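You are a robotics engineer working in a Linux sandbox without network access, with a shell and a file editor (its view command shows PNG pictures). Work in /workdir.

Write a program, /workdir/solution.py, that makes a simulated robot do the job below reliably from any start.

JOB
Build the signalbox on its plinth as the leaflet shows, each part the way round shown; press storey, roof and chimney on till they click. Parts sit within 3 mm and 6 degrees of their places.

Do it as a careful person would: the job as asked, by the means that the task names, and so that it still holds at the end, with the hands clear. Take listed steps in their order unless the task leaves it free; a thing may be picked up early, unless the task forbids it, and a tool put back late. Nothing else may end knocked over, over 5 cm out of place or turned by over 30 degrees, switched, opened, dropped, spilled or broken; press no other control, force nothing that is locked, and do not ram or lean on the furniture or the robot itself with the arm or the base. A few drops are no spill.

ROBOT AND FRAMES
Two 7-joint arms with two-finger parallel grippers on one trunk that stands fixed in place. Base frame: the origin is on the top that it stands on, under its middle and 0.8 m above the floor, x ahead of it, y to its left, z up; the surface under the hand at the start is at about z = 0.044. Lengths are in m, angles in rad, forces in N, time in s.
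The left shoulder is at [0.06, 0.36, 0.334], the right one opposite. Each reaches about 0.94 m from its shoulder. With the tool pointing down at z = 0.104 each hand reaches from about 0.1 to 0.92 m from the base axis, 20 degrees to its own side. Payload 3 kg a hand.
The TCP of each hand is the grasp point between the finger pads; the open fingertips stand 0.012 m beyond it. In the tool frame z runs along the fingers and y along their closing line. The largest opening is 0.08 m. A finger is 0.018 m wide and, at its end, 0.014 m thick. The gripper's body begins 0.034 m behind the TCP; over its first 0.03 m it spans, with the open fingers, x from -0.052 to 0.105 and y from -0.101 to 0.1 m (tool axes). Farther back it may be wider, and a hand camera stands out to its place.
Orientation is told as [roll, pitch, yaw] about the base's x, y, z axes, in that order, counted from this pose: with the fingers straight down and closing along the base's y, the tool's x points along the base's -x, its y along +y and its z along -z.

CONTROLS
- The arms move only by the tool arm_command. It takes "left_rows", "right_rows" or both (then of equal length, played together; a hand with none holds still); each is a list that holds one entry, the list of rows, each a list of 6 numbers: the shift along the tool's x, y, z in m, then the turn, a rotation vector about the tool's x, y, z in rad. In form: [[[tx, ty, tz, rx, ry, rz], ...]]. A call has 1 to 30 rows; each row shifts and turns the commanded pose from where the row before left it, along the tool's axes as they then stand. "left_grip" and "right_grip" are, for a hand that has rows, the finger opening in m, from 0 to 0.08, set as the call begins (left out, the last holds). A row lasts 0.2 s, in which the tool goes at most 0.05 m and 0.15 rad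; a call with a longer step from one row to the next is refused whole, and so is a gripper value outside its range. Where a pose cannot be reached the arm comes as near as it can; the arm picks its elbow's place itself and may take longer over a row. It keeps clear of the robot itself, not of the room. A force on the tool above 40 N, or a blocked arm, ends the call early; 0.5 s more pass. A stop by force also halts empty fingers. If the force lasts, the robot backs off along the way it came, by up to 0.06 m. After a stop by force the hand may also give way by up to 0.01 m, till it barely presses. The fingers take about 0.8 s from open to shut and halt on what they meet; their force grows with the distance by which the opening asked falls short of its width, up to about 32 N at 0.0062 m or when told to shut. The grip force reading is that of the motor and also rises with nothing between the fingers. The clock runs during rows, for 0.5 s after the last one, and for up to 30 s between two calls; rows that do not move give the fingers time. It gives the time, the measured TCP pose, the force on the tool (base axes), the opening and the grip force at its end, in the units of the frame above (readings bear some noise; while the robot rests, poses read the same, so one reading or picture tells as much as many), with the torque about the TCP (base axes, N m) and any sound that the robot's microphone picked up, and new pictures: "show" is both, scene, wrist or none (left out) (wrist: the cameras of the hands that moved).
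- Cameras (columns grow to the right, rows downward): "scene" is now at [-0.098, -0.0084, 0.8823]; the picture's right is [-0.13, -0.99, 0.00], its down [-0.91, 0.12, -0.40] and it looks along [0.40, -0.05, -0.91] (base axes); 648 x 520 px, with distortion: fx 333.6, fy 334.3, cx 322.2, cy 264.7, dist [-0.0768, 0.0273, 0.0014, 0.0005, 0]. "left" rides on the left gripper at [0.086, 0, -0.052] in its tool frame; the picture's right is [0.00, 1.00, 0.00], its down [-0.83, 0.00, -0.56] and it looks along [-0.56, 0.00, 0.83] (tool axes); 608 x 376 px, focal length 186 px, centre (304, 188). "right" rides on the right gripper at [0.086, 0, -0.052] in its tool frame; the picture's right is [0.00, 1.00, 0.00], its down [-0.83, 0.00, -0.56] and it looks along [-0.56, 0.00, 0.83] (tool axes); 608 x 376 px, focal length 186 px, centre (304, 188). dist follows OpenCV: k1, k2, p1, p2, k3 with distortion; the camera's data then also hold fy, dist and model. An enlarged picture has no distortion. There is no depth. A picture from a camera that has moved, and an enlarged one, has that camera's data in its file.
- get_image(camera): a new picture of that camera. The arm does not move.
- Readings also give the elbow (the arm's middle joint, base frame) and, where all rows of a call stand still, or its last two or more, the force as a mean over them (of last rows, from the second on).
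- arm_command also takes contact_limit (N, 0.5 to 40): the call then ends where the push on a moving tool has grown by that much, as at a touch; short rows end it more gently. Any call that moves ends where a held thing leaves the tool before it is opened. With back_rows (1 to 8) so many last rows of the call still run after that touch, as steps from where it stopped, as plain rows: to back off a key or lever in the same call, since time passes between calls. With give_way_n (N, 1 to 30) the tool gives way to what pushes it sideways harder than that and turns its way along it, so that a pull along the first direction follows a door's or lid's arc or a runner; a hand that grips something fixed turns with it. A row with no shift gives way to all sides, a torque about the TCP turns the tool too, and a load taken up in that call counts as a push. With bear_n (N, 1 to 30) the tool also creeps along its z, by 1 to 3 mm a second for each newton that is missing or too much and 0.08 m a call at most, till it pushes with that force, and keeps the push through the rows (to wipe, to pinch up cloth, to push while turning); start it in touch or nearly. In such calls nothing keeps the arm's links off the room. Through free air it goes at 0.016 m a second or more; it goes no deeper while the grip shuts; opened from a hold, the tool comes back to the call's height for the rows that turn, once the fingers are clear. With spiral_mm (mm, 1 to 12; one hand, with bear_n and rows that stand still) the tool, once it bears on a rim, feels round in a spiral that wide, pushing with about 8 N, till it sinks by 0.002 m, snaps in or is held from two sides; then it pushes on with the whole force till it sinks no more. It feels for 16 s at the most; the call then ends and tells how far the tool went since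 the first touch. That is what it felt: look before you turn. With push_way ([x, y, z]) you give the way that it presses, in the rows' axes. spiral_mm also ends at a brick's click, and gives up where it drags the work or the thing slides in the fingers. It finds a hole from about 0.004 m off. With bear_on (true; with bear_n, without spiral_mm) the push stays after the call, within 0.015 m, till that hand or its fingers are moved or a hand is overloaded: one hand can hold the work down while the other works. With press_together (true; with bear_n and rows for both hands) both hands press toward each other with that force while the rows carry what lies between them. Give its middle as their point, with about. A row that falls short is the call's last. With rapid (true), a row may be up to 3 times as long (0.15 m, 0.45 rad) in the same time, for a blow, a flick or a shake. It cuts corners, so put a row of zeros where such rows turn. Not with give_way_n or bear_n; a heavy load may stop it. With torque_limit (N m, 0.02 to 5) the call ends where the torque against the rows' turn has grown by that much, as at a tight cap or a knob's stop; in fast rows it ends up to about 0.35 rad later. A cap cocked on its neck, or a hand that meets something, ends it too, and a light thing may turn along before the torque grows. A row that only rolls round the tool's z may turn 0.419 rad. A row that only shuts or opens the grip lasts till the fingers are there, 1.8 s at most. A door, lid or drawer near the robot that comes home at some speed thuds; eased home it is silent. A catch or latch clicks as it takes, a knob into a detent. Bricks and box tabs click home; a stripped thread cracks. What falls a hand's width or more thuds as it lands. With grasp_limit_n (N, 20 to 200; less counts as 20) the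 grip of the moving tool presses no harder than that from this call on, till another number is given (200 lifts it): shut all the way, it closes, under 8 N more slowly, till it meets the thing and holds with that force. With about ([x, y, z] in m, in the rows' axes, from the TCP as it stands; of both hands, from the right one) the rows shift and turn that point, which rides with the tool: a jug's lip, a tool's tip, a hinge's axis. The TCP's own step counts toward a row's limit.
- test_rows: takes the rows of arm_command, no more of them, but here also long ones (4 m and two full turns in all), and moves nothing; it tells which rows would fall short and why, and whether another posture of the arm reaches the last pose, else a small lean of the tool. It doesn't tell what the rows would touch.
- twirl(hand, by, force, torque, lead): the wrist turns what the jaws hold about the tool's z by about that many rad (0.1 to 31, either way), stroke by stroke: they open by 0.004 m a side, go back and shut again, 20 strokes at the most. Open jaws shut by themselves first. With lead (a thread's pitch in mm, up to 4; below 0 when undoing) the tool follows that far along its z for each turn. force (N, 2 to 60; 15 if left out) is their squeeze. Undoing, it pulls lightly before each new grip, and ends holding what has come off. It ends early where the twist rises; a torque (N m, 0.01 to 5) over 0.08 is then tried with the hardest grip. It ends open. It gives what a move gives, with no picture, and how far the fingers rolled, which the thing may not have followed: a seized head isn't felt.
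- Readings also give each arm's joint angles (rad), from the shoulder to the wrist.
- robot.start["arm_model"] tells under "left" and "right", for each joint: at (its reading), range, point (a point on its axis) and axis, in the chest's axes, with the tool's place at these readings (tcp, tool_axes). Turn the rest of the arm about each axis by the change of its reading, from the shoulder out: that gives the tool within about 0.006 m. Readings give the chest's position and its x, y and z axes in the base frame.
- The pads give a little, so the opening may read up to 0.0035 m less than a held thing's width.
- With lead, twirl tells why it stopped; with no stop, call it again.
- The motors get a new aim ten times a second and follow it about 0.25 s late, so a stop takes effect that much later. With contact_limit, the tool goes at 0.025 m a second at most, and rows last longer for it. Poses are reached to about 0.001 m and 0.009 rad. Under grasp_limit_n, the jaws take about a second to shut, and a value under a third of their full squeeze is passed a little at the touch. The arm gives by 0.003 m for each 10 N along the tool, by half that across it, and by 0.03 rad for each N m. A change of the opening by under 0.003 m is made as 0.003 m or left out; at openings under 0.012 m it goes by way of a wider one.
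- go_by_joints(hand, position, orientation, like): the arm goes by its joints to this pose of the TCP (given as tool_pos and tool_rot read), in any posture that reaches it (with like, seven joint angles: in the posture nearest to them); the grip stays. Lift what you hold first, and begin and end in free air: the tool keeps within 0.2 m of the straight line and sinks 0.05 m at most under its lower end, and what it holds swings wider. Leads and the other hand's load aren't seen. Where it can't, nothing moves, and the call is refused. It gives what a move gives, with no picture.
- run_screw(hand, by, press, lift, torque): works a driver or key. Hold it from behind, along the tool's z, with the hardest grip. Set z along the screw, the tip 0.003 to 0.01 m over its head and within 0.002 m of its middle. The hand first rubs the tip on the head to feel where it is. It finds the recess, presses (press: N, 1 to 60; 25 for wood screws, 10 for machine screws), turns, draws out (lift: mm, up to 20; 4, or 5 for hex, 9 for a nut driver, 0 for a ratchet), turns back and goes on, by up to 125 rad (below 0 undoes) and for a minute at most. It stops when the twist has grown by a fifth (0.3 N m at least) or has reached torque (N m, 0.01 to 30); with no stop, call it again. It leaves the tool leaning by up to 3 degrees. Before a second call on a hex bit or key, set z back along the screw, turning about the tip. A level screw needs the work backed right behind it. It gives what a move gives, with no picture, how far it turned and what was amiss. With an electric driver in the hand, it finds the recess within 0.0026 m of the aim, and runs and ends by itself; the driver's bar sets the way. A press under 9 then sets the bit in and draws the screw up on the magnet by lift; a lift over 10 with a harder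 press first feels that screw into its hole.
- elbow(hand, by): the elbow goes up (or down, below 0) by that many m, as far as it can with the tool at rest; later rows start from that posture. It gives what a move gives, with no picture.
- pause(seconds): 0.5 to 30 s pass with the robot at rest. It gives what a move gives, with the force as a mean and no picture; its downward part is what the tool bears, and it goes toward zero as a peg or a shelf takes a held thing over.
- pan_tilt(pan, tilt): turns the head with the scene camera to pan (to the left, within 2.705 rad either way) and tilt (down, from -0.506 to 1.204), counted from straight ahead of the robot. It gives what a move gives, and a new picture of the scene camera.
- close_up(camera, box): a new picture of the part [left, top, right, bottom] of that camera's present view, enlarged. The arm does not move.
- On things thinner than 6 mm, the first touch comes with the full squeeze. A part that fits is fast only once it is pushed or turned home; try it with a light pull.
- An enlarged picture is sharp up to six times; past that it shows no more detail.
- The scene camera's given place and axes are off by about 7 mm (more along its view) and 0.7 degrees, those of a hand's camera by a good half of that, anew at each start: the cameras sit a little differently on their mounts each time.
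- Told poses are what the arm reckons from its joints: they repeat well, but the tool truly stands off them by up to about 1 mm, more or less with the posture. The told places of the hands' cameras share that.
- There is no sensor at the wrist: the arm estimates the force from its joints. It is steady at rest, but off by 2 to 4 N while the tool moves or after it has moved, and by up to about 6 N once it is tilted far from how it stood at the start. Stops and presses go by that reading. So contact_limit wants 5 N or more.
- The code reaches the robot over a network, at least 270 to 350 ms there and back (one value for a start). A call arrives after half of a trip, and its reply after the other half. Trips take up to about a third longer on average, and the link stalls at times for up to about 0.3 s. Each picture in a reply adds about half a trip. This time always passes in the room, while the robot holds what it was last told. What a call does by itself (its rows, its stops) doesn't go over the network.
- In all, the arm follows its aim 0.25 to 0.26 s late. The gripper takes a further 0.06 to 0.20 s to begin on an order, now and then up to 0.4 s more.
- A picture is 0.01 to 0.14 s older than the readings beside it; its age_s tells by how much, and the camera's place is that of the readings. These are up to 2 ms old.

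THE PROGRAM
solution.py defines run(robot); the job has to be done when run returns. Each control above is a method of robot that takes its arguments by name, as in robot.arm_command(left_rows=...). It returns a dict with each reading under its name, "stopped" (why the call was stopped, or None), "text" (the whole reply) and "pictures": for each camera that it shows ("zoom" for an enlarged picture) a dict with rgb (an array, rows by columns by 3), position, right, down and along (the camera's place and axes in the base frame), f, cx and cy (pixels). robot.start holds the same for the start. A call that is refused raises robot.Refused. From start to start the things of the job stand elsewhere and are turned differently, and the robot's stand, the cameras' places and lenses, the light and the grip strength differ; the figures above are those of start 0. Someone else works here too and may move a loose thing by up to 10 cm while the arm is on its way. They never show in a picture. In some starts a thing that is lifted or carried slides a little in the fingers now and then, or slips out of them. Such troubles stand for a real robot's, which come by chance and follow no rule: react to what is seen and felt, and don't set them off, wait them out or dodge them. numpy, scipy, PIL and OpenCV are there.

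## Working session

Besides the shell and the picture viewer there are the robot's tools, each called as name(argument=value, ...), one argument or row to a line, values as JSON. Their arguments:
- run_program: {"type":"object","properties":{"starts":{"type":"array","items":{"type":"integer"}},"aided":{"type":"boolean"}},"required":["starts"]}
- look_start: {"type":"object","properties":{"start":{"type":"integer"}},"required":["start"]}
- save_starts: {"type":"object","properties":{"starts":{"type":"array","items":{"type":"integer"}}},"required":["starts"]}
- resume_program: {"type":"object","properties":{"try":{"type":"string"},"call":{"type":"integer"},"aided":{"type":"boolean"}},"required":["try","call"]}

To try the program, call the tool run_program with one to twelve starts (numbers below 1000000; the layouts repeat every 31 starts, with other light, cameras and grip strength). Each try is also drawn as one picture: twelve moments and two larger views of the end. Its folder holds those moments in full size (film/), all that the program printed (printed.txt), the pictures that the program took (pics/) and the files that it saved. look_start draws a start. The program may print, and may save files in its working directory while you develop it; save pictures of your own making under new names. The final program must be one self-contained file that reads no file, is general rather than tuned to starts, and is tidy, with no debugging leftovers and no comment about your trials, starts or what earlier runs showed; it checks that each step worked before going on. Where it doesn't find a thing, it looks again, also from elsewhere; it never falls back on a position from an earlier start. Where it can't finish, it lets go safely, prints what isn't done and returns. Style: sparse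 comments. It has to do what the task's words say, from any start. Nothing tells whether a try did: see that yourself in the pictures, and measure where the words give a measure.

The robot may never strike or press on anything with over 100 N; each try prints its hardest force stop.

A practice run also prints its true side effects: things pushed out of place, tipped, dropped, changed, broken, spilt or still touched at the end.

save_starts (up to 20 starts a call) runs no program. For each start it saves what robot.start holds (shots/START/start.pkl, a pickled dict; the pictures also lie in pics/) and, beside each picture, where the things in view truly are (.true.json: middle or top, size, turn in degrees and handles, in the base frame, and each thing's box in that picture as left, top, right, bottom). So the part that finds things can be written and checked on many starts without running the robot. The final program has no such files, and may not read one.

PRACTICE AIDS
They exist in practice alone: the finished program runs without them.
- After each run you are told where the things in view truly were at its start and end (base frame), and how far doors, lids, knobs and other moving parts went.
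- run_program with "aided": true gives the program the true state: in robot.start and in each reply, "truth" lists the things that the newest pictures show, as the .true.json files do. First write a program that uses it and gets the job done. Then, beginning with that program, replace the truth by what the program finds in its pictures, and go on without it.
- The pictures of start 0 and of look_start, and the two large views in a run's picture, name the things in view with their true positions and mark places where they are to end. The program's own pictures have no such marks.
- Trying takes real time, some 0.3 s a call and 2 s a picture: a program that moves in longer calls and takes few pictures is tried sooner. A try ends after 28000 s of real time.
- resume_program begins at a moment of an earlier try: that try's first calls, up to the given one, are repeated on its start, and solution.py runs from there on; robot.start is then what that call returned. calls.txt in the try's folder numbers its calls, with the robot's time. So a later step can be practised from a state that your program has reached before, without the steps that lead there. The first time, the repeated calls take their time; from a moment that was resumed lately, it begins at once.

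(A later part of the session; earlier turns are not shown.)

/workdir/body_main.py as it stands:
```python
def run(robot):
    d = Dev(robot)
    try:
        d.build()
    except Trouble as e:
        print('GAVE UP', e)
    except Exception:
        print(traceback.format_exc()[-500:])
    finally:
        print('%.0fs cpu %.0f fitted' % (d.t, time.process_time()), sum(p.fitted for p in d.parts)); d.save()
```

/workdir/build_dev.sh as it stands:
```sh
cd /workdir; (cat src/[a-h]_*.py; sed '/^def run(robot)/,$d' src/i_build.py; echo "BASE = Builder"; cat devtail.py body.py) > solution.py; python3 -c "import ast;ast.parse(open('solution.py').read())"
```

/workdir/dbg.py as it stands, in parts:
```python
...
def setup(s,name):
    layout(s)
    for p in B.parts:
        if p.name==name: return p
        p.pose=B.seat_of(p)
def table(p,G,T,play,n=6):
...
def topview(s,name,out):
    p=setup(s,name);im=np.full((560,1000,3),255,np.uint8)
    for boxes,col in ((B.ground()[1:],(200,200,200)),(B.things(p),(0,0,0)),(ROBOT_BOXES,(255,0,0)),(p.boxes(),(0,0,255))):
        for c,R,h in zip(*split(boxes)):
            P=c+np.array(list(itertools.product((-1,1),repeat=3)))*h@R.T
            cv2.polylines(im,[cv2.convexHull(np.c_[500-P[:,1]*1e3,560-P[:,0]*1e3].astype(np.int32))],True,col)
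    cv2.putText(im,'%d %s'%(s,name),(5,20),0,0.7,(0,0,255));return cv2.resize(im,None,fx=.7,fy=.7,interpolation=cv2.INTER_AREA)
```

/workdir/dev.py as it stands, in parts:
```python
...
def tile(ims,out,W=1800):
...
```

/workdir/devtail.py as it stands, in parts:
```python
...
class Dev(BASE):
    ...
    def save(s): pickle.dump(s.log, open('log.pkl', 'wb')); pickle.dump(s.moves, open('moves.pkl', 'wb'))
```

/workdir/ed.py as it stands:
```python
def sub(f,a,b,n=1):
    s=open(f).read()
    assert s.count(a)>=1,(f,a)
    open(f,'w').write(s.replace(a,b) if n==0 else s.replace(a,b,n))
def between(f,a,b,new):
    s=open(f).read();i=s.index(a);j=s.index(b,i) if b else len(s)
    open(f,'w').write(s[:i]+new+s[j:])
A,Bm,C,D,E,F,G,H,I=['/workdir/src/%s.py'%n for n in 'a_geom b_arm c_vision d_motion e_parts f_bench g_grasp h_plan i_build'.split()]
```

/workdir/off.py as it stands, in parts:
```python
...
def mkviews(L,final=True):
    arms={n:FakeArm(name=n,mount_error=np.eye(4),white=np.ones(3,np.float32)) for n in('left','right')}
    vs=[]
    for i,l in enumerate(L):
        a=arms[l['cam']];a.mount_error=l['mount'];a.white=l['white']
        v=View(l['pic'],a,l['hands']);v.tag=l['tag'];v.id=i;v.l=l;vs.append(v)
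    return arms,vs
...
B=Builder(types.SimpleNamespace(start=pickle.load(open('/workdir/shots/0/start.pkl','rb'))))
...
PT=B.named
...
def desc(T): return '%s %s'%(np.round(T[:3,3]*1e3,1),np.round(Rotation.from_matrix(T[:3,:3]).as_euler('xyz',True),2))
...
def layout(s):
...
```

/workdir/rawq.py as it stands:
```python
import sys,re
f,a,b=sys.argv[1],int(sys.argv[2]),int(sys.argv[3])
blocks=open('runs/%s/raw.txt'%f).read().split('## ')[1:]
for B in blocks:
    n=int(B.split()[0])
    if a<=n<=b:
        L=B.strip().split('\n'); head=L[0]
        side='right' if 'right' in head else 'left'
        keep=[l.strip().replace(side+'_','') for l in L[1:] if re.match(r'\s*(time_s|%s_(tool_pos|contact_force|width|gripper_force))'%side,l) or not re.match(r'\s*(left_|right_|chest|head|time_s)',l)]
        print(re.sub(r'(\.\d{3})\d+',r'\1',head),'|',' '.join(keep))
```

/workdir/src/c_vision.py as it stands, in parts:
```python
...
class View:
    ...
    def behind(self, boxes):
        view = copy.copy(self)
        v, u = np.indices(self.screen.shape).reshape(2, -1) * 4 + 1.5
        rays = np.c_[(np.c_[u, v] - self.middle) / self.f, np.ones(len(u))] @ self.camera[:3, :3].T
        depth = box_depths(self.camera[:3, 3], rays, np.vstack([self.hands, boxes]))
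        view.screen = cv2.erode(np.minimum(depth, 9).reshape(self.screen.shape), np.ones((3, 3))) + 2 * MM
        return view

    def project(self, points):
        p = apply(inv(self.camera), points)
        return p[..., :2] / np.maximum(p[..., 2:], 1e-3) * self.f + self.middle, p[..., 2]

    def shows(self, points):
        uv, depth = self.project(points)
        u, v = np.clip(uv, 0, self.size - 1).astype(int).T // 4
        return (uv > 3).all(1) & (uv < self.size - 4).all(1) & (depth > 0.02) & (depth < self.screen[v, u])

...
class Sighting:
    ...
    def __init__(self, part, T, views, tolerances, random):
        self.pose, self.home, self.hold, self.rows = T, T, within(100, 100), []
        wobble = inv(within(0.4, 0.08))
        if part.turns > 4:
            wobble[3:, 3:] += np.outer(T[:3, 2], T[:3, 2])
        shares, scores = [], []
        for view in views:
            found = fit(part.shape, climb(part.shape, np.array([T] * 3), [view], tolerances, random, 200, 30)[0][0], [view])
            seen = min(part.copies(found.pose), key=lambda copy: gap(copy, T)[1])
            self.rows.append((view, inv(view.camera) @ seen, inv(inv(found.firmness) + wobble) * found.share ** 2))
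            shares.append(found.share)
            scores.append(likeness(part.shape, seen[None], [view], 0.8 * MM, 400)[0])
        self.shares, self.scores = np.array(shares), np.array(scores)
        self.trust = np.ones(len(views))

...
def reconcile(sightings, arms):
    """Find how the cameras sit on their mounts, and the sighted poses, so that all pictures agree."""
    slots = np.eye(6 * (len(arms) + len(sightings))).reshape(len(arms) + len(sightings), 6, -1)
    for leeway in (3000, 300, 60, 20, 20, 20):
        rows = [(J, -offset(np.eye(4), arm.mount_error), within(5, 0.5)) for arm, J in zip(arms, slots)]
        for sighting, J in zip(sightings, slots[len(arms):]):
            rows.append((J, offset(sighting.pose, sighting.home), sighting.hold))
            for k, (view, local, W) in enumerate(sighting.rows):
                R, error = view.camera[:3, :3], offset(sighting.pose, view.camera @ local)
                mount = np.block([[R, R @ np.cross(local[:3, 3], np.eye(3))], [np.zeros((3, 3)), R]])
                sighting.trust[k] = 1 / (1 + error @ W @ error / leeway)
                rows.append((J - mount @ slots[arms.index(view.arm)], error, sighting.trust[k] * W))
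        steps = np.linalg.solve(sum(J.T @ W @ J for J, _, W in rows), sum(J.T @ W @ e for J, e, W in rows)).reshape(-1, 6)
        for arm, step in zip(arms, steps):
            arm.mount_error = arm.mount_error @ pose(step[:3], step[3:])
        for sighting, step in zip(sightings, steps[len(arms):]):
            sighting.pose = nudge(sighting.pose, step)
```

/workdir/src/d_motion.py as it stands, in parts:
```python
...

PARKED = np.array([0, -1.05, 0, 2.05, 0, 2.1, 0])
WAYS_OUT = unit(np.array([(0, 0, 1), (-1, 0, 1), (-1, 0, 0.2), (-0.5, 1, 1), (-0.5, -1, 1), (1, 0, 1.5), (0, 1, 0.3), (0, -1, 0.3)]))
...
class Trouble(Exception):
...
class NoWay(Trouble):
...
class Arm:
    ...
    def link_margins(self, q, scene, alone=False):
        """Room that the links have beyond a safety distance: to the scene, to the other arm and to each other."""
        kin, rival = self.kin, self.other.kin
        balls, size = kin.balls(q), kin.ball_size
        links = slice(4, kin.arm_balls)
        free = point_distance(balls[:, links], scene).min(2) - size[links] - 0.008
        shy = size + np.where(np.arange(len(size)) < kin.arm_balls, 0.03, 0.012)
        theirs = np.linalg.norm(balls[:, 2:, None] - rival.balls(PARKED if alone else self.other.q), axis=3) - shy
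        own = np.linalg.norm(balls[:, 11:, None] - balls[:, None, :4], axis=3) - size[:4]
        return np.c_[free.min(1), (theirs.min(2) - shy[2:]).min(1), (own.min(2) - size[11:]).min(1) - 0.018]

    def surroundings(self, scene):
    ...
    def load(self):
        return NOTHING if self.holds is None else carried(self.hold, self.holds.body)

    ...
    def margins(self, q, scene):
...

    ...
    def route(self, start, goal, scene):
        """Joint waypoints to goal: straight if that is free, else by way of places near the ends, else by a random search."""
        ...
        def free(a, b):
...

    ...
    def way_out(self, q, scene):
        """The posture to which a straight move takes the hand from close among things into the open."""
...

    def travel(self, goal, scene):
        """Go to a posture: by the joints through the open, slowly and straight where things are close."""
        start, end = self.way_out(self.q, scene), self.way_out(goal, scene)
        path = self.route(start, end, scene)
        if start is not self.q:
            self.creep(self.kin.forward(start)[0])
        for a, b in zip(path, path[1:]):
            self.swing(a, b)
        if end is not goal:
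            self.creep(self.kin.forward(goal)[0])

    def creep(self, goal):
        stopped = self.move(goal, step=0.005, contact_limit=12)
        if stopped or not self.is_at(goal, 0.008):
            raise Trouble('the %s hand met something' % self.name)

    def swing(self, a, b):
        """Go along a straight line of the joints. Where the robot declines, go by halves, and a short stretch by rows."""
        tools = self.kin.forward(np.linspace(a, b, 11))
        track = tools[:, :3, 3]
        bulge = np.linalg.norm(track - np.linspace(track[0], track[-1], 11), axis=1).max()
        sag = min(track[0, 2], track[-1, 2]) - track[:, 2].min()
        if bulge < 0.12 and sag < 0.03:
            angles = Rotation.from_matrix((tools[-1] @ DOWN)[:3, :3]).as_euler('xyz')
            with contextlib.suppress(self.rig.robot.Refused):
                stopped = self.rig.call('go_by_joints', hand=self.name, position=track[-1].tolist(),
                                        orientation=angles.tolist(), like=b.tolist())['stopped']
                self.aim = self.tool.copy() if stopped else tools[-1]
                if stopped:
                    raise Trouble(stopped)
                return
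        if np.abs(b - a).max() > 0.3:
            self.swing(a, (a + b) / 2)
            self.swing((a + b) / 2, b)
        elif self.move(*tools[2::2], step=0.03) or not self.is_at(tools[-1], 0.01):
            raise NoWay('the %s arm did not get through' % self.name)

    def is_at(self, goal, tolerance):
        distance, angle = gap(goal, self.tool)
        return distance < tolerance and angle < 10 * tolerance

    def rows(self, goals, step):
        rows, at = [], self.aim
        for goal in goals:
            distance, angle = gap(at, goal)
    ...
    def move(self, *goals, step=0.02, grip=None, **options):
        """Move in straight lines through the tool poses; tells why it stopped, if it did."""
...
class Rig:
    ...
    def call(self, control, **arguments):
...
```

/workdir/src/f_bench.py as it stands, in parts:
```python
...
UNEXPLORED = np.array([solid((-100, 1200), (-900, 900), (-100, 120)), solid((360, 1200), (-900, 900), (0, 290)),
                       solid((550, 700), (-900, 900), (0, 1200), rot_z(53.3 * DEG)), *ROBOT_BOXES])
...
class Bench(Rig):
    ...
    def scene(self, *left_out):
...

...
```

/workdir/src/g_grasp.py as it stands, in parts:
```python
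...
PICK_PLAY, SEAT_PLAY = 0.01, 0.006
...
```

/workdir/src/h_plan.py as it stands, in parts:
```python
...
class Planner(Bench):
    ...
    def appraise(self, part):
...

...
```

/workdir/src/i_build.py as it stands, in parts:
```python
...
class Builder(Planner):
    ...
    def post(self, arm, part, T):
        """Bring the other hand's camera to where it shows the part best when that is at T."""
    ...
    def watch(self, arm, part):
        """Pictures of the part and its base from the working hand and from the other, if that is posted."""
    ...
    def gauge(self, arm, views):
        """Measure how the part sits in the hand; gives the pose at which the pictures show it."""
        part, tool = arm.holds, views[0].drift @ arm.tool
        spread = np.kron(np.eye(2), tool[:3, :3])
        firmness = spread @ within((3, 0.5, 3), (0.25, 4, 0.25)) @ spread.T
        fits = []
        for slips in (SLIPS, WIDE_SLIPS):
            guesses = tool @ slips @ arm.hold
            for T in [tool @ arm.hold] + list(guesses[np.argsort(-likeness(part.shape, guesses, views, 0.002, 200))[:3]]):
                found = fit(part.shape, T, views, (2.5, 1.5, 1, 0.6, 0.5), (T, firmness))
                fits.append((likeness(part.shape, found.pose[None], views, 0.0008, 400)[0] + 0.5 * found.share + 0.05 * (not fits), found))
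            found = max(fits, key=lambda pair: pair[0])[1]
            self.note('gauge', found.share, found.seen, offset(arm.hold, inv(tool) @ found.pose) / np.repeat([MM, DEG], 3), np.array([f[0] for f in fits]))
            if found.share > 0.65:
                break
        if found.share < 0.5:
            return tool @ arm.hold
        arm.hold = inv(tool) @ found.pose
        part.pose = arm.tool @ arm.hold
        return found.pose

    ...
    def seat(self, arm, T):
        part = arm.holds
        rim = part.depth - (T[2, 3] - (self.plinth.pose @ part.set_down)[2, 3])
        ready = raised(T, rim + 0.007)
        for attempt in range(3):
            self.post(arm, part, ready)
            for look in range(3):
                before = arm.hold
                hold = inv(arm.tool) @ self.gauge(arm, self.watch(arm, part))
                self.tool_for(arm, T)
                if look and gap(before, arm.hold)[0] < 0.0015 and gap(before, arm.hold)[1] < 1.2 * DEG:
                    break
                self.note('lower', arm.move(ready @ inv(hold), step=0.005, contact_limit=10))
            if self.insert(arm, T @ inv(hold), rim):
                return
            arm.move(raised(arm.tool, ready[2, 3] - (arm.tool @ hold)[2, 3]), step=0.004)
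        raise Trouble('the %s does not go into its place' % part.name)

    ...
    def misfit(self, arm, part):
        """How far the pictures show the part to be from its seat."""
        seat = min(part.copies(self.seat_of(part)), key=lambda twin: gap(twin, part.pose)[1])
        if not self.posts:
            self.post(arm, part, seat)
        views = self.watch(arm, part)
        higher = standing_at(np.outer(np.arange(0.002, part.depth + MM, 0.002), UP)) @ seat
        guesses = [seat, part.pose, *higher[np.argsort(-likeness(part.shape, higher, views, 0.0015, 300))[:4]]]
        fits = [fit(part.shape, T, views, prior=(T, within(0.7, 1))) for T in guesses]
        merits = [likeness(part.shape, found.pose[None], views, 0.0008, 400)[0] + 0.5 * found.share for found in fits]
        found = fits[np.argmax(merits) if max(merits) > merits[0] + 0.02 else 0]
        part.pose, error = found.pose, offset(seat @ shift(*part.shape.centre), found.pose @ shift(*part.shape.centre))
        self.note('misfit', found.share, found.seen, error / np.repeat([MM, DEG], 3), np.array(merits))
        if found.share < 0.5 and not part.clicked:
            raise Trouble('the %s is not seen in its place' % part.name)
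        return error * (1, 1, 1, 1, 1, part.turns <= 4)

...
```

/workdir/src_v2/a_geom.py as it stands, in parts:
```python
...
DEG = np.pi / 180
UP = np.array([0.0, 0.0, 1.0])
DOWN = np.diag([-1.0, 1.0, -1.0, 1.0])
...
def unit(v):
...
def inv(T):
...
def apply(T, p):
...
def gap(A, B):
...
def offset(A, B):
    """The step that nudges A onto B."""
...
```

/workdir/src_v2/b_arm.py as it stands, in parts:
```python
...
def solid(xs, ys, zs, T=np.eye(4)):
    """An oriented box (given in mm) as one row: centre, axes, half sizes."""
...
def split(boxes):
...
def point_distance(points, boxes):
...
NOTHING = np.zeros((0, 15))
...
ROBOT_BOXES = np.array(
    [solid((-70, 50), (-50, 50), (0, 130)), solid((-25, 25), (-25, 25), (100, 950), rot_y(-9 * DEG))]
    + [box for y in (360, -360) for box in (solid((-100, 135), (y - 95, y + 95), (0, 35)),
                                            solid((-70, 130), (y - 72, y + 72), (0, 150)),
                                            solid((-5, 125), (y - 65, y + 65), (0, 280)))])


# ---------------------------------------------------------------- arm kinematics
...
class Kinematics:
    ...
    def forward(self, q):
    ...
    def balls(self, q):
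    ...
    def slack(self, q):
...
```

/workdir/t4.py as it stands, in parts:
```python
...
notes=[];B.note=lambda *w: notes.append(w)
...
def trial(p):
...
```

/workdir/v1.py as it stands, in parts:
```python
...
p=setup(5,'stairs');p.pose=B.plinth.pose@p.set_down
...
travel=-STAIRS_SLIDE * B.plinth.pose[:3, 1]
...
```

View /workdir/v/a.png

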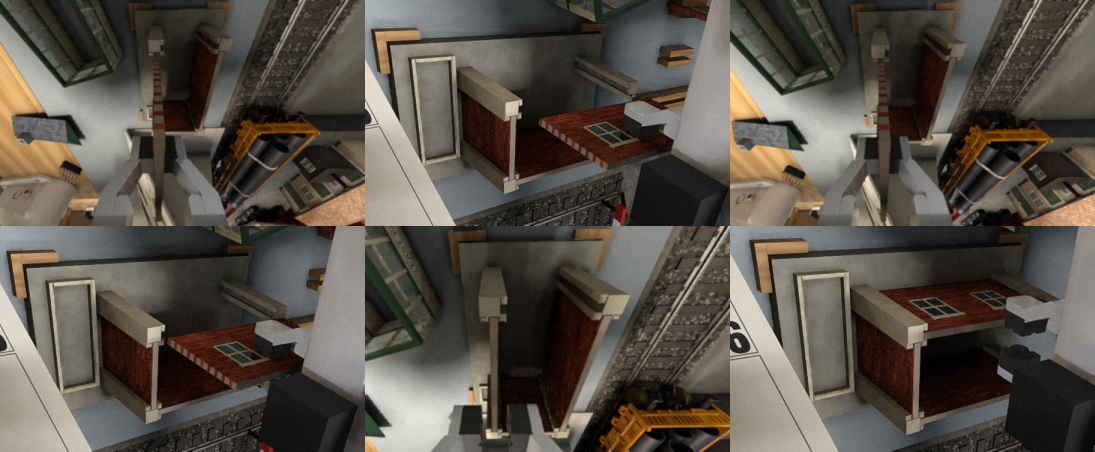

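```bash
cd /workdir && cp -r src src_v3 && cat > e1.py <<'E'
from ed import *
sub(D,"PARKED = np.array([0, -1.05, 0, 2.05, 0, 2.1, 0])","PARKED = np.array([0, -0.75, 0, 1.6, 0, 2.0, 0])")
sub(D,"""to the scene, to the other arm and to each other.\"\"\"""","""to the scene, to the other arm and to the robot's rest.\"\"\"""")
sub(D,"""        return np.c_[free.min(1), (theirs.min(2) - shy[2:]).min(1), (own.min(2) - size[11:]).min(1) - 0.018]
""","""        feet = point_distance(balls[:, 11:], PEDESTAL_AXES) - 0.092
        return np.c_[free.min(1), (theirs.min(2) - shy[2:]).min(1), (np.minimum(own.min(2) - 0.018, feet.min(2)) - size[11:]).min(1)]
""")
sub(Bm,"""solid((-5, 125), (y - 65, y + 65), (0, 280)))])
""","""solid((-5, 125), (y - 65, y + 65), (0, 280)))])
PEDESTAL_AXES = np.array([solid((60, 60), (y, y), (60, 140)) for y in (360, -360)])
""")
between(D,"    def travel(self, goal, scene):","    def creep(self",'''    def travel(self, goal, scene):
        """Go to a posture: by the joints through the open, slowly and straight where things are close."""
        end = self.way_out(goal, scene)
        for _ in range(3):
            start = self.way_out(self.q, scene)
            path = self.route(start, end, scene)
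            if start is not self.q:
                self.creep(self.kin.forward(start)[0])
            if all(self.swing(a, b) for a, b in zip(path, path[1:])) or self.is_at(self.kin.forward(end)[0], 0.004):
                break
        else:
            raise NoWay('the %s arm strays from its way' % self.name)
        if end is not goal:
            self.creep(self.kin.forward(goal)[0])

''')
between(D,"    def swing(self, a, b):","    def is_at(self",'''    def swing(self, a, b):
        """Go along a straight line of the joints, in short stretches where the robot might choose another way.
        Tells whether the arm has kept to the line."""
        tools, length = self.kin.forward(np.linspace(a, b, 11)), np.abs(b - a).max()
        track = tools[:, :3, 3]
        bulge = np.linalg.norm(track - np.linspace(track[0], track[-1], 11), axis=1).max()
        sag = min(track[0, 2], track[-1, 2]) - track[:, 2].min()
        awkward = b[1] < -0.8 or self.kin.slack(b) < 0.15 or self.link_margins(b, GROUND_LEVEL)[0, 1:].min() < 0.012
        if bulge > 0.12 or sag > 0.03 or awkward and length > 0.4 or not self.go_by_joints(tools[-1], b):
            if length > 0.3:
                return self.swing(a, (a + b) / 2) and self.swing((a + b) / 2, b)
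            if self.move(*tools[2::2], step=0.03) or not self.is_at(tools[-1], 0.01):
                raise NoWay('the %s arm did not get through' % self.name)
        return np.abs(self.kin.balls(self.q) - self.kin.balls(b))[0, 2:].max() < 0.05

    def go_by_joints(self, goal, q):
        angles = Rotation.from_matrix((goal @ DOWN)[:3, :3]).as_euler('xyz')
        try:
            stopped = self.rig.call('go_by_joints', hand=self.name, position=goal[:3, 3].tolist(),
                                    orientation=angles.tolist(), like=q.tolist())['stopped']
        except self.rig.robot.Refused:
            return False
        self.aim = self.tool.copy() if stopped else goal
        if stopped:
            raise Trouble(stopped)
        return True

''')
sub(D,"self.link_margins(b, GROUND_LEVEL)","self.link_margins(b, ROBOT_BOXES)")
sub(C,"self.rows.append((view, inv(view.camera) @ seen,","self.rows.append((view.arm, view.told, inv(view.camera) @ seen,")
sub(C,"""            for k, (view, local, W) in enumerate(sighting.rows):
                R, error = view.camera[:3, :3], offset(sighting.pose, view.camera @ local)
""","""            for k, (arm, told, local, W) in enumerate(sighting.rows):
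                camera = told @ arm.mount_error
                R, error = camera[:3, :3], offset(sighting.pose, camera @ local)
""")
sub(C,"slots[arms.index(view.arm)]","slots[arms.index(arm)]")
sub(I,"+ 0.05 * (not fits), found))","+ 0.15 / len(views) ** 1.5 * (not fits), found))")
sub(I,"""                hold = inv(arm.tool) @ self.gauge(arm, self.watch(arm, part))
""","""                views = self.watch(arm, part)
                hold = inv(arm.tool) @ self.gauge(arm, views)
                if gap(before, arm.hold)[1] > 5 * DEG:
                    self.post(arm, part, part.pose)
                    arm.hold = before
                    hold = inv(arm.tool) @ self.gauge(arm, views + self.watch(arm, part)[1:])
""")
E
python3 e1.py; cat > mkresume.py <<'E'
# usage: mkresume.py run call 'python body using d, P (named parts)'
import sys,pickle,base64,zlib
run,n=sys.argv[1],int(sys.argv[2])
L=[l for l in pickle.load(open('runs/%s/log.pkl'%run,'rb')) if l['n']<=n];l=L[-1]
cams={x['cam']:(x['mount'],x['white']) for x in L}
st=dict(poses=l['poses'],cams=cams,racks=l['racks'],holds=l['holds'],truth=l['truth'],model=pickle.load(open('shots/0/start.pkl','rb'))['arm_model'])
open('body.py','w').write('''def run(robot):
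    import base64, zlib
    st = pickle.loads(zlib.decompress(base64.b64decode(%r)))
    robot.start.setdefault('arm_model', st['model'])
    d = Dev(robot); P = d.named; d.racks = st['racks']; d.truth = st['truth']; d.n = %d
    for n, (T, f) in st['poses'].items(): P[n].pose, P[n].fitted = T, f
    for a in d.arms: a.mount_error, a.white = st['cams'][a.name]
    d.sightings = []
    try:
%s
    except Trouble as e:
        print('GAVE UP', e)
    except Exception:
        print(traceback.format_exc()[-500:])
    finally:
        print('%%.0fs cpu %%.0f fitted' %% (d.t, time.process_time()), sum(p.fitted for p in d.parts)); d.save()
'''%(base64.b64encode(zlib.compress(pickle.dumps(st))),n,'\n'.join('        '+x for x in sys.argv[3].split('\n'))))
E
python3 mkresume.py 020_start36 517 "S = P['stairs']; S.pose = d.plinth.pose @ S.set_down; d.finish(d.right, S)
for a in d.arms: d.park(a)"; sh build_dev.sh; python3 - <<'E'
from off import *
k=B.left.kin;print(np.round(k.balls(PARKED)[0,[5,13,18]]*1e3),desc(k.forward(PARKED)[0]@DOWN))
for s in (0,2,4,8):
    layout(s);print(np.round(B.left.margins(PARKED,B.scene())*1e3),end=' ')
print(np.round(B.left.margins(PARKED,UNEXPLORED)*1e3))
E
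```

```text
[[-95. 415. 622.]
 [139. 360. 937.]
 [263. 360. 831.]] [282.9 359.8 764.2] [ -0.   -16.71  -0.01]
[[ 30. 118. 414. 302.]] [[ 30. 118. 414. 302.]] [[ 30. 118. 414. 302.]] [[ 16.  78. 414. 302.]] [[  5.  67. 414. 302.]]
```

resume_program(
  try="020_start36",
  call=517,
  aided=true,
)

```text
start 36: the program ran to its end; ended at 1202 s after 13 calls; force stops 0; side effects: none; picture: runs/022_start36/film.png
truly, at the start (base frame, m): long blind wall middle [0.497, 0.26, 0.044], turned -90.0 degrees; short blind wall middle [0.407, 0.26, 0.044], turned -90.0 degrees; door wall middle [0.362, 0.26, 0.044], turned -90.0 degrees; window wall middle [0.452, 0.26, 0.044], turned -90.0 degrees; plank floor middle [0.372, 0.359, 0.018], turned 82.0 degrees; lever frame middle [0.211, -0.278, 0.034], turned 135.0 degrees; black model heater middle [0.257, -0.31, 0.036], turned -90.0 degrees; green staircase middle [0.293, -0.175, 0.046], turned 125.0 degrees; glazed storey middle [0.161, 0.17, 0.036], turned -174.0 degrees; brick chimney middle [0.261, -0.429, 0.022], turned 146.0 degrees; leaflet middle [0.44, -0.257, 0.147], turned -90.0 degrees; tied bundle of pipes middle [0.577, -0.116, 0.072], turned -90.0 degrees; pipe with the small wire loop middle [0.613, -0.105, 0.071], turned -90.0 degrees; yellow wagon middle [0.594, -0.122, 0.04], turned -90.0 degrees; bucket link middle [0.595, -0.403, 0.173], turned to 0.0 degrees (shut 0.0, open 80.0); bucket rocker middle [0.603, -0.405, 0.184], turned to -0.0 degrees (shut 0.0, open 80.0)
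truly, at the end (base frame, m): long blind wall middle [0.456, 0.08, 0.054], turned -90.0 degrees; short blind wall middle [0.43, 0.029, 0.054], turned 180.0 degrees; door wall middle [0.43, 0.133, 0.054], turned -180.0 degrees; window wall middle [0.404, 0.08, 0.054], turned -90.0 degrees; plank floor middle [0.43, 0.08, 0.088], turned -90.0 degrees; lever frame middle [0.421, 0.074, 0.108], turned -90.0 degrees; black model heater middle [0.441, 0.117, 0.11], turned -70.0 degrees; green staircase middle [0.425, 0.007, 0.056], turned -90.0 degrees; glazed storey middle [0.43, 0.08, 0.116], turned -90.0 degrees; slate roof middle [0.43, 0.08, 0.156], turned -90.0 degrees; brick chimney middle [0.43, 0.11, 0.185], turned -180.0 degrees
truly, parts that move: bucket link turns from 0 (shut) to 80 (open) degrees: 0 at the start, 0 to 0 on the way, 0 at the end; bucket rocker turns from 0 (shut) to 80 (open) degrees: -0 at the start, -0 to -0 on the way, -0 at the end; digger stick turns from 0 (shut) to 28 (open) degrees: -0 at the start, -0 to -0 on the way, -0 at the end; stick push rod turns from 0 (shut) to 80 (open) degrees: 0 at the start, 0 to 0 on the way, 0 at the end; yellow wagon fourth wheelset turns from 0 (shut) to 360 (open) degrees: -0 at the start, -0 to -0 on the way, -0 at the end; servo horn turns from 0 (shut) to 80 (open) degrees: -0 at the start, -0 to -0 on the way, -0 at the end; servo push rod turns from 0 (shut) to 80 (open) degrees: 0 at the start, 0 to 0 on the way, 0 at the end; lifting hook turns from 0 (shut) to 70 (open) degrees: -0 at the start, -0 to -0 on the way, -0 at the end
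1202s cpu 4 fitted 11
```

```bash
cd /workdir && cut -c1-200 runs/022_start36/notes.txt; python3 rawq.py 022_start36 517 530 | cut -c1-230; ls runs/022_start36; python3 -c "
import cv2;a=cv2.imread('runs/022_start36/film.png');print(a.shape);h=a.shape[0];cv2.imwrite('v/a.png',cv2.resize(a[int(h*.55):],None,fx=.7,fy=.7,interpolation=cv2.INTER_AREA))"
```

```text
[523 1187s p0]   pushed [ 0.82  0.1  -0.96 -0.    0.01  0.07] [0.3 2.5 1.4]
[524 1189s p0]   bore [ 2.82  0.4  -0.46 -0.    0.24  0.19] [-5.5  0.3  2.5]
[526 1192s p1] steady right 0.97 301 [ 0.33  0.72  0.39 -0.1  -0.03 -0.08]
[526 1192s p1] misfit 0.94 552 [ 0.34  0.46  0.03  0.04 -0.17  0.  ] [0.74 0.74 0.74 0.52]
518 go_by_joints {'hand': 'left', 'position': [0.567, 0.065, 0.364]}  | time_s: 1172.0 tool_pos: [0.5676, 0.0658, 0.3644] contact_force: [-0.5, -0.2, -0.7] width: 0.0279 gripper_force: 0.0
519 go_by_joints {'hand': 'left', 'position': [0.282, 0.360, 0.763]}  | time_s: 1176.5 tool_pos: [0.283, 0.3598, 0.764] contact_force: [-2.3, -2.0, -1.0] width: 0.0279 gripper_force: 0.1
520 arm_command {'right_rows': 1, 'right_grip': 0.0}  | time_s: 1178.0 tool_pos: [0.3542, 0.0056, 0.0765] contact_force: [1.9, 1.0, -1.9] width: 0.0 gripper_force: 24.8 right joints allow a turn about the tool's z of: [2.443, -3.3
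521 go_by_joints {'hand': 'right', 'position': [0.336, 0.000, 0.066]}  | time_s: 1179.6 tool_pos: [0.3358, -0.0002, 0.0664] contact_force: [0.1, 0.5, 0.5] width: 0.0 gripper_force: 24.4
522 arm_command {'right_rows': 5, 'contact_limit': 9}  | time_s: 1181.5 tool_pos: [0.3575, -0.0001, 0.0544] contact_force: [-1.5, 2.0, 0.6] width: 0.0 gripper_force: 24.5 right joints allow a turn about the tool's z of: [2.269, -3
523 arm_command {'right_rows': 22, 'contact_limit': 8}  | time_s: 1186.8 tool_pos: [0.3907, 0.0006, 0.0533] contact_force: [0.3, 2.5, 1.4] width: 0.0 gripper_force: 24.7 right joints allow a turn about the tool's z of: [2.269, -3.
524 arm_command {'right_rows': 8, 'bear_n': 6, 'push_way': [0.500, 1.108e-16, 0.866]}  | time_s: 1189.2 tool_pos: [0.3927, 0.0009, 0.0538] contact_force: [-5.5, 0.3, 2.5] width: 0.0 gripper_force: 25.3 right joints allow a turn ab
525 arm_command {'right_rows': 8}  | time_s: 1191.7 tool_pos: [0.3409, 0.0002, 0.0657] contact_force: [2.9, 2.6, 2.2] width: 0.0 gripper_force: 25.5 right joints allow a turn about the tool's z of: [2.269, -3.316]
527 go_by_joints {'hand': 'right', 'position': [0.322, -0.021, 0.271]}  | time_s: 1195.1 tool_pos: [0.3228, -0.0209, 0.2716] contact_force: [3.1, 1.9, -0.8] width: 0.0 gripper_force: 25.4
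528 go_by_joints {'hand': 'right', 'position': [0.299, -0.055, 0.340]}  | time_s: 1196.7 tool_pos: [0.3001, -0.0551, 0.3408] contact_force: [2.0, 0.5, 0.5] width: 0.0 gripper_force: 24.7
529 go_by_joints {'hand': 'right', 'position': [0.275, -0.093, 0.385]}  | time_s: 1198.5 tool_pos: [0.2749, -0.0935, 0.3861] contact_force: [1.4, 2.8, 0.0] width: 0.0 gripper_force: 25.1
530 go_by_joints {'hand': 'right', 'position': [0.282, -0.359, 0.763]}  | time_s: 1201.8 tool_pos: [0.2827, -0.3599, 0.7639] contact_force: [0.3, -0.2, -1.7] width: 0.0 gripper_force: 24.8
calls.txt
film
film.png
log.pkl
moves.pkl
notes.txt
pics
printed.txt
raw.txt
solution.py
(1000, 1280, 3)
```

View /workdir/v/a.png

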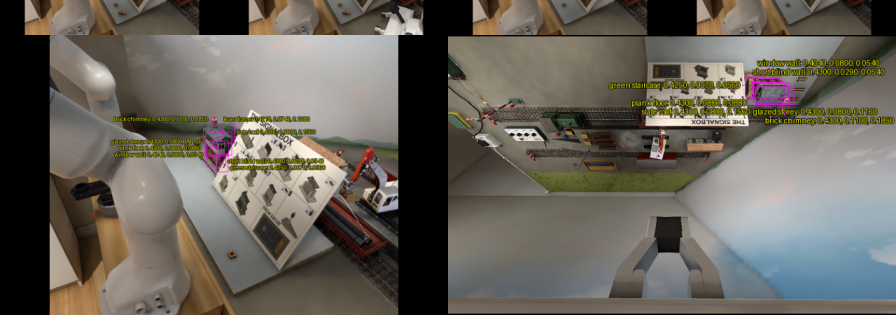

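```bash
cd /workdir && cat > v9.py <<'E'
from off import *
ims=[]
for run in ('020_start36','020_start61','020_start39'):
    L=load(run);arms,vs=mkviews(L);H=PT['heater']
    for v in vs:
        T=v.l['poses']['heater'][0]
        if v.tag in('heater','lever frame') and T is not None:
            uv,d=v.project(apply(T,H.shape.centre)[None]);r=int(.027*v.f/d[0]);u,w=uv[0].astype(int)
            if r>38 and r<u<608-r and r*.8<w<376-r*.8 and v.behind(NOTHING).shows(apply(T,[(0,0,.01)]))[0]:
                ims.append(cv2.resize(np.clip((v.rgb[max(w-r,0):w+r,u-r:u+r]/255.)**.55*255,0,255).astype(np.uint8),(200,200),interpolation=cv2.INTER_CUBIC))
print(len(ims));ims=ims[:18]
tile(ims,'v/a.png',1200)
E
python3 v9.py
```

```text
42
```

View /workdir/v/a.png

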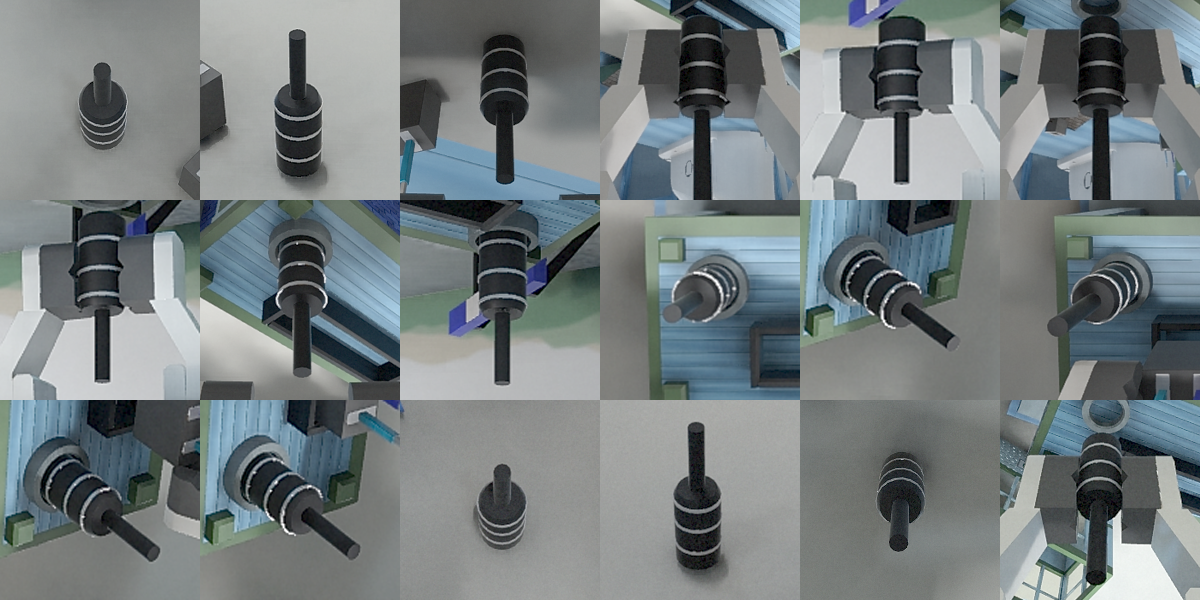

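```bash
cd /workdir && cp body_main.py body.py
(OMP_NUM_THREADS=1 python3 t4.py "range(0,31,2)" > o0.txt 2>&1 &) ; OMP_NUM_THREADS=1 timeout 570 python3 t4.py "range(1,31,2)" > o1.txt 2>&1; cat o0.txt o1.txt | sort -n | sed -E 's/ \[[0-9]+s\]//g; s/(long |short|windo|door ) [LR][0-9.]+>se\|//g' | cut -c1-230
```

```text
0 floor R0.27>se|heate L0.58>se|lever L0.71>se|store R0.87>se|roof L0.71>se|chimn R0.21F>se(1.3m)|stair L0.077>st R0.27>se
1 floor R0.36>se|heate R0.28F>se(2.1m)|lever **NOGRASP|store L0.99>se|roof L0.7>se|chimn R0.14>se(1.1m)|stair L0.083>st L0.27>se
2 floor R0.36>se|heate R0.4F>se(2.2m)|lever L0.71>se|store L0.99>se|roof L0.7>se|chimn L0.35>se(0.9m)|stair L0.14>m+@0.30>seF
3 floor L0.014F>se|heate L0.58>se|lever L0.71>se|store R0.91>se|roof L0.42>se|chimn L0.35>se(0.9m)|stair L0.37>se
4 floor R0.67>se|heate L0.58>se|lever L0.27>se|store R0.87>se|roof L0.7>se|chimn R0.034F>se(1.0m)|stair L0.15>st L0.27>seF
5 floor R0.75>se|heate L0.49>se|lever L0.084>se|store R0.67>se|roof L0.7>se|chimn R0.17>se(1.0m)|stair L0.16>st R0.27>se
6 floor R0.48>se|heate L0.66>se|lever L0.71>se|store L0.11>st R0.87>se|roof L0.7>se|chimn L0.038>st L0.34>se|stair R0.098>m(2.3m)F+F@0.12>seF
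7 floor L0.18F>se|heate L0.58>se|lever L0.18>se|store R0.97>se|roof R0.66>se|chimn L0.31>se(0.9m)|stair R0.14>st R0.27>se
8 floor R0.8>se|heate L0.5>se|lever R0.25F>se(1.7m)|store L0.99>se|roof L0.7>se|chimn R0.23F>se(1.2m)F|stair L0.017>st R0.15>st R0.15>st R0.15>st
9 floor R0.18>se|heate L0.58>se|lever L0.71>se|store L0.99>se|roof R0.7>se|chimn R0.12F>st R0.35>se|stair R0.16>st R0.27>se
10 floor L0.21F>se|heate L0.5>se|lever R0.48>se|store R0.81>se|roof R0.7>se|chimn L0.03>st L0.34>se|stair R0.17>st L0.13>se**NOWAY
11 floor R0.58>se|heate L0.48>se|lever L0.35>se|store L0.87>se|roof L0.64>se|chimn L0.24>se(1.0m)|stair L0.16>st L0.27>seF
12 floor R0.67>se|heate L0.58>se|lever L0.28>se|store R0.97>se|roof R0.71>se|chimn L0.07>st R0.31>seF|stair L0.073>st L0.27>seF
13 floor R0.52>se|heate L0.58>se|lever L0.47>se|store R0.87>se|roof R0.7>se|chimn L0.11>st R0.33>seF|stair R0.27>se
14 floor L0.15F>se|heate L0.58>se|lever L0.086>se|store R0.97>se|roof R0.71>se|chimn R0.19F>se(1.9m)F|stair L0.15>st L0.27>seF
15 floor R0.79>se|heate R0.45F>se(1.9m)|lever L0.013>m+@0.30>se|store R0.93>se|roof L0.7>se|chimn R0.014F>st R0.33>se|stair R0.0085F>st L0.16>st L0.16>st L0.16>st
16 floor L0.13>se|heate L0.49>se|lever R0.24F>se(1.9m)|store R0.97>se|roof L0.7>se|chimn R0.035F>mF+@0.30>se|stair R0.27>se
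17 floor R0.49>se|heate L0.5>se|lever L0.12>se|store R0.81>se|roof R0.23F>se|chimn R0.0093k8F>st(2.2m) L0.34>se|stair L0.1>st R0.27>se
19 floor R0.61>se|heate L0.49>se|lever L0.67>se|store R0.97>se|roof R0.71>se|chimn R0.0065k9F>se|stair L0.14>m+@0.30>seF
```

```bash
cd /workdir && cat > v1.py <<'E'
from dbg import *
import t4
p=setup(1,'lever frame');print(desc(p.pose));B.appraise(p)
table(p,p.grasps,p.pose,PICK_PLAY,8)
p=setup(8,'stairs');print(desc(p.pose),desc(B.plinth.pose))
t4.notes.clear();print(t4.trial(p))
for n in t4.notes: print([desc(x) if getattr(x,'shape',0)==(4,4) else np.round(x,2) if isinstance(x,float) else x for x in n])
print(desc(p.pose),p.best,p.seat_value.max(1),[round(w,2) for T,w in p.stages])
tile([topview(1,'lever frame',0),topview(8,'stairs',0)],'v/a.png',1400)
E
OMP_NUM_THREADS=1 python3 v1.py
```

```text
[ 170.  -296.     0.8] [  0.   0. -78.]
  c1 tcp [37.  0. 17.] z [ 0.15 -0.69 -0.71] x [ 0.1 -0.7  0.7] w 12 merit 0.15 room -2.8 L -0.01 R -0.02
  c0 tcp [-37.   0.  17.] z [ 0.15 -0.69 -0.71] x [ 0.1 -0.7  0.7] w 12 merit 0.15 room -2.8 L -0.01 R -0.02
  c1 tcp [35.  0. 23.] z [ 0.1  -0.49 -0.87] x [ 0.2 -0.8  0.5] w 12 merit 0.15 room -3.9 L -0.19 R -0.18
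  c0 tcp [-35.   0.  23.] z [ 0.1  -0.49 -0.87] x [ 0.2 -0.8  0.5] w 12 merit 0.15 room -3.9 L -0.19 R -0.18
  c0 tcp [-35.   0.  23.] z [ 0.1  -0.49 -0.87] x [-0.2  0.8 -0.5] w 12 merit 0.15 room -3.9 L -0.19 R -0.17
  c1 tcp [35.  0. 23.] z [ 0.1  -0.49 -0.87] x [-0.2  0.8 -0.5] w 12 merit 0.15 room -3.9 L -0.19 R -0.17
  c1 tcp [ 0.  2. 29.] z [-0.25 -0.05 -0.97] x [ 0.9  0.2 -0.3] w 56 merit 0.12 room -5.8 L -0.13 R -0.05
  c0 tcp [ 0. -2. 29.] z [-0.25 -0.05 -0.97] x [ 0.9  0.2 -0.3] w 56 merit 0.12 room -5.8 L -0.13 R -0.05
[ 148.5 -242.7   11. ] [-98.  90.   0.] [429.2  30.3  24. ] [  0.   0. -90.]
stair L0.017>st R0.15>st R0.15>st R0.15>st [40s]
['grasp', 'left', np.float64(0.02), 'way', np.int64(0), 'merit', np.float64(0.22), 'onward', np.float64(0.08), 'stage', '[-9.5 17.9 61.9] [  0.  75. 180.]']
['grasp', 'left', np.float64(0.15), 'way', np.int64(0), 'merit', np.float64(0.7), 'onward', np.float64(0.21), 'meeting', '[-9.4 16.5 32. ] [ 90.   0. -96.]']
['grasp', 'right', np.float64(0.15), 'way', np.int64(0), 'merit', np.float64(0.7), 'onward', np.float64(0.21), 'stage', '[-9.4 16.5 32. ] [ 90.   0. -96.]']
['grasp', 'left', np.float64(0.15), 'way', np.int64(0), 'merit', np.float64(0.7), 'onward', np.float64(0.21), 'meeting', '[-9.4 16.5 32. ] [ 90.   0. -96.]']
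['grasp', 'right', np.float64(0.15), 'way', np.int64(0), 'merit', np.float64(0.7), 'onward', np.float64(0.21), 'stage', '[-9.4 16.5 32. ] [ 90.   0. -96.]']
['grasp', 'left', np.float64(0.15), 'way', np.int64(0), 'merit', np.float64(0.7), 'onward', np.float64(0.21), 'meeting', '[-9.4 16.5 32. ] [ 90.   0. -96.]']
['grasp', 'right', np.float64(0.15), 'way', np.int64(0), 'merit', np.float64(0.7), 'onward', np.float64(0.21), 'stage', '[-9.4 16.5 32. ] [ 90.   0. -96.]']
[269.2 -31.7  25. ] [-90.  90.   0.] 0.5406938391752709 [0.88 0.88] [np.float64(0.16), np.float64(0.16), np.float64(0.16), np.float64(0.16), np.float64(0.27), np.float64(0.28), np.float64(0.16), np.float64(0.27), np.float64(0.15), np.float64(0.15), np.float64(0.15), np.float64(0.15), np.float64(0.15), np.float64(0.15), np.float64(0.07), np.float64(0.15)]<sys>:0: UserWarning: Gimbal lock detected. Setting third angle to zero since it is not possible to uniquely determine all angles.
```

View /workdir/v/a.png

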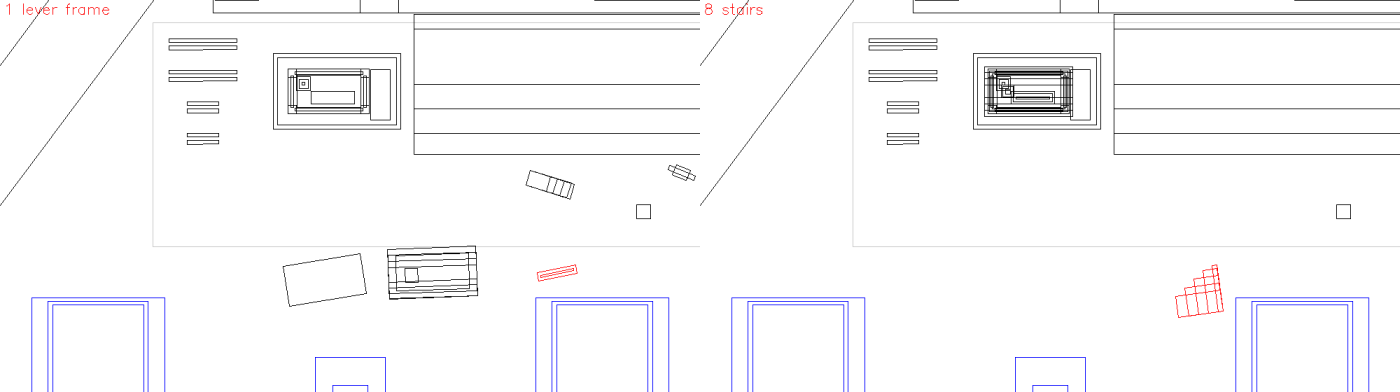

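```bash
cd /workdir && cat > v6.py <<'E'
from off import *
D=[d for d in pickle.load(open('probeD.pkl','rb')) if 'body' in d[2]]
k=B.right.kin;loc=apply(inv(k.tool),k.ball_at[k.arm_balls:]);sz=k.ball_size[k.arm_balls:]
R=[]
for op,T,_,a in D:
    if T[2,3]>0.05: continue
    d=point_distance(apply(T,loc),PEDESTAL_AXES).min(1)-sz-.092
    r=T[:2,3]-(.06,.36);u=unit(np.r_[r,0])
    R.append((np.degrees(np.arcsin(-T[:3,2]@u)),op*1e3,T[2,3]*1e3,np.degrees(np.arctan2(-r[1],r[0])),abs(T[:3,1]@u)*100,T[:3,0]@u*100,np.linalg.norm(r)*1e3,d.min()*1e3,d.argmin(),a*100))
R=np.array(sorted(R));print('lean open z az |y.u| x.u r margin ball turn');print(np.round(R[R[:,0]>15]).astype(int))
E
python3 v6.py; cat o0.txt o1.txt | sort -n | sed -E 's/ \[[0-9]+s\]//g; s/(long |short|windo|door ) [LR][0-9.]+>se\|//g' | cut -c1-230 | tail -n +19
```

```text
lean open z az |y.u| x.u r margin ball turn
[[ 15  80  20  34  20 -94 192   6   4   0]
 [ 15  80  20  37  79 -55 170   1   3   0]
 [ 16  30  20  31  87  41 179   2   3   0]
 [ 16  30  40  53  40 -87 179   4   4   0]
 [ 17  30  20  25  37  88 142  12   2   0]
 [ 17  30  20  29  35  89 143  15   3   0]
 [ 17  30  40  21  92 -24 186   4   3   0]
 [ 18  30  40  49  23 -92 185   4   4   0]
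 [ 18  80  20  57  78 -54 168   2   3   0]
 [ 18  30  20  43  72 -62 157  -2   3   0]
 [ 19  30  40   9  18 -93 183   2   4   0]
 [ 20  80  40  23  94   4 183   3   3   0]
 [ 20  30  40  47  90  26 183   7   2   0]
 [ 21  30  40  54  13 -93 183   3   4   0]
 [ 21  30  20  38  92 -15 183   5   2   0]
 [ 21  80  40  16  86 -35 174   3   2   0]
 [ 22  30  20  53  79  49 165   2   2   0]
 [ 22  80  20  28  92  13 181   5   3   0]
 [ 22  30  40  14  82 -43 168   2   2   0]
 [ 22  80  40  37  24  89 139  16   6   0]
 [ 23  30  20  48  86 -32 176   7   3   0]
 [ 23  30  20  18  92   8 180   6   2   0]
 [ 23  30  40   2  17  90 134  15   5   0]
 [ 24  80  40  18  19 -90 177   4   4   0]
 [ 24  30  20  56  91  -4 180   6   2   0]
 [ 24  30  20  33  42 -81 163   4   4   0]
 [ 24  80  20   4  55  73 136   0   2   0]
 [ 24  80  40  33  86  31 174   7   3   0]
 [ 25  30  40   4  74  52 156   2   2   0]
 [ 25  80  20  10  69  59 145  -4   3   0]
 [ 25  30  20  51  62  66 140  -2   3   0]
 [ 26  80  20  45  88  18 175   7   2   0]
 [ 28  30  40  18  79  40 163   6   2   0]
 [ 28  80  20  52  69  55 150   3   2   0]
 [ 28  80  20  21  54  70 134   0   6   0]
 [ 28  80  40  38  79  39 164   7   2   0]
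 [ 28  80  20  40  27 -84 162   1   4   0]
 [ 29  30  20  40  72  50 153   4   2   0]
 [ 29  80  20  59  42  77 129   2   6   0]
 [ 29  30  40  24  11 -87 167   1   4   0]
 [ 29  30  20  49  47  74 128  -2   6   0]
 [ 29  30  20  46  73  48 155   5   2   0]
 [ 29  30  20   6  22 -85 164   2   4   0]
 [ 30  30  40  25  86   9 171   9   2   0]
 [ 30  30  20   3  37 -78 149  -2   4   0]
 [ 31  80  20   3  83  23 165   7   2   0]
 [ 31  80  20  21  49  70 129  -2   6   0]
 [ 31  30  20  58  10 -85 163   1   4   0]
 [ 32  30  40   2  40 -75 144  -1   4   0]
 [ 32  30  40  58  80  28 164  10   2   0]
 [ 32  30  40  56   8 -84 162   1   4   0]
 [ 33  30  20  28  63 -56 134  -5   5   0]
 [ 33  80  40  35  30  78 126   2   6   0]
 [ 33  80  20  26  73  41 152   6   3   0]
 [ 34  30  20   9  71  43 147   4   6   0]
 [ 34  30  20  15  18  81 125  10   5   0]
 [ 35  30  20  31  79  21 162  10   2   0]
 [ 35  80  40   4  60 -56 140   2   5   0]
 [ 35  30  20  49  55 -60 126  -8   5   0]
 [ 36  80  20  41  81  -2 162   9   2   0]
 [ 36  80  40  34  75 -32 154   8   5   0]
 [ 36  80  20  34  58 -56 143   7   5   0]
 [ 37  80  20  24  53 -61 140   7   6   0]
 [ 37  30  40  35  14  79 120   4   5   0]
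 [ 38  80  20  55  47  63 135   5   5   0]
 [ 38  30  40  22  35  70 126   0   5   0]
 [ 38  30  20  40  47 -63 126  -4   6   0]
 [ 39  30  40  40  77 -11 156   9   5   0]
 [ 40  80  40  12  17  75 120   3   5   0]]
18 floor R0.67>se|heate L0.49>se|lever L0.3>se|store L0.13>st L0.99>se|roof R0.71>se|chimn R0.08F>se(0.9m)|stair L0.16>st L0.27>seF
19 floor R0.61>se|heate L0.49>se|lever L0.67>se|store R0.97>se|roof R0.71>se|chimn R0.0065k9F>se|stair L0.14>m+@0.30>seF
20 floor R0.53>se|heate L0.66>se|lever L0.67>se|store R0.87>se|roof L0.71>se|chimn L0.35>se(0.9m)|stair L0.053>st L0.27>seF
```

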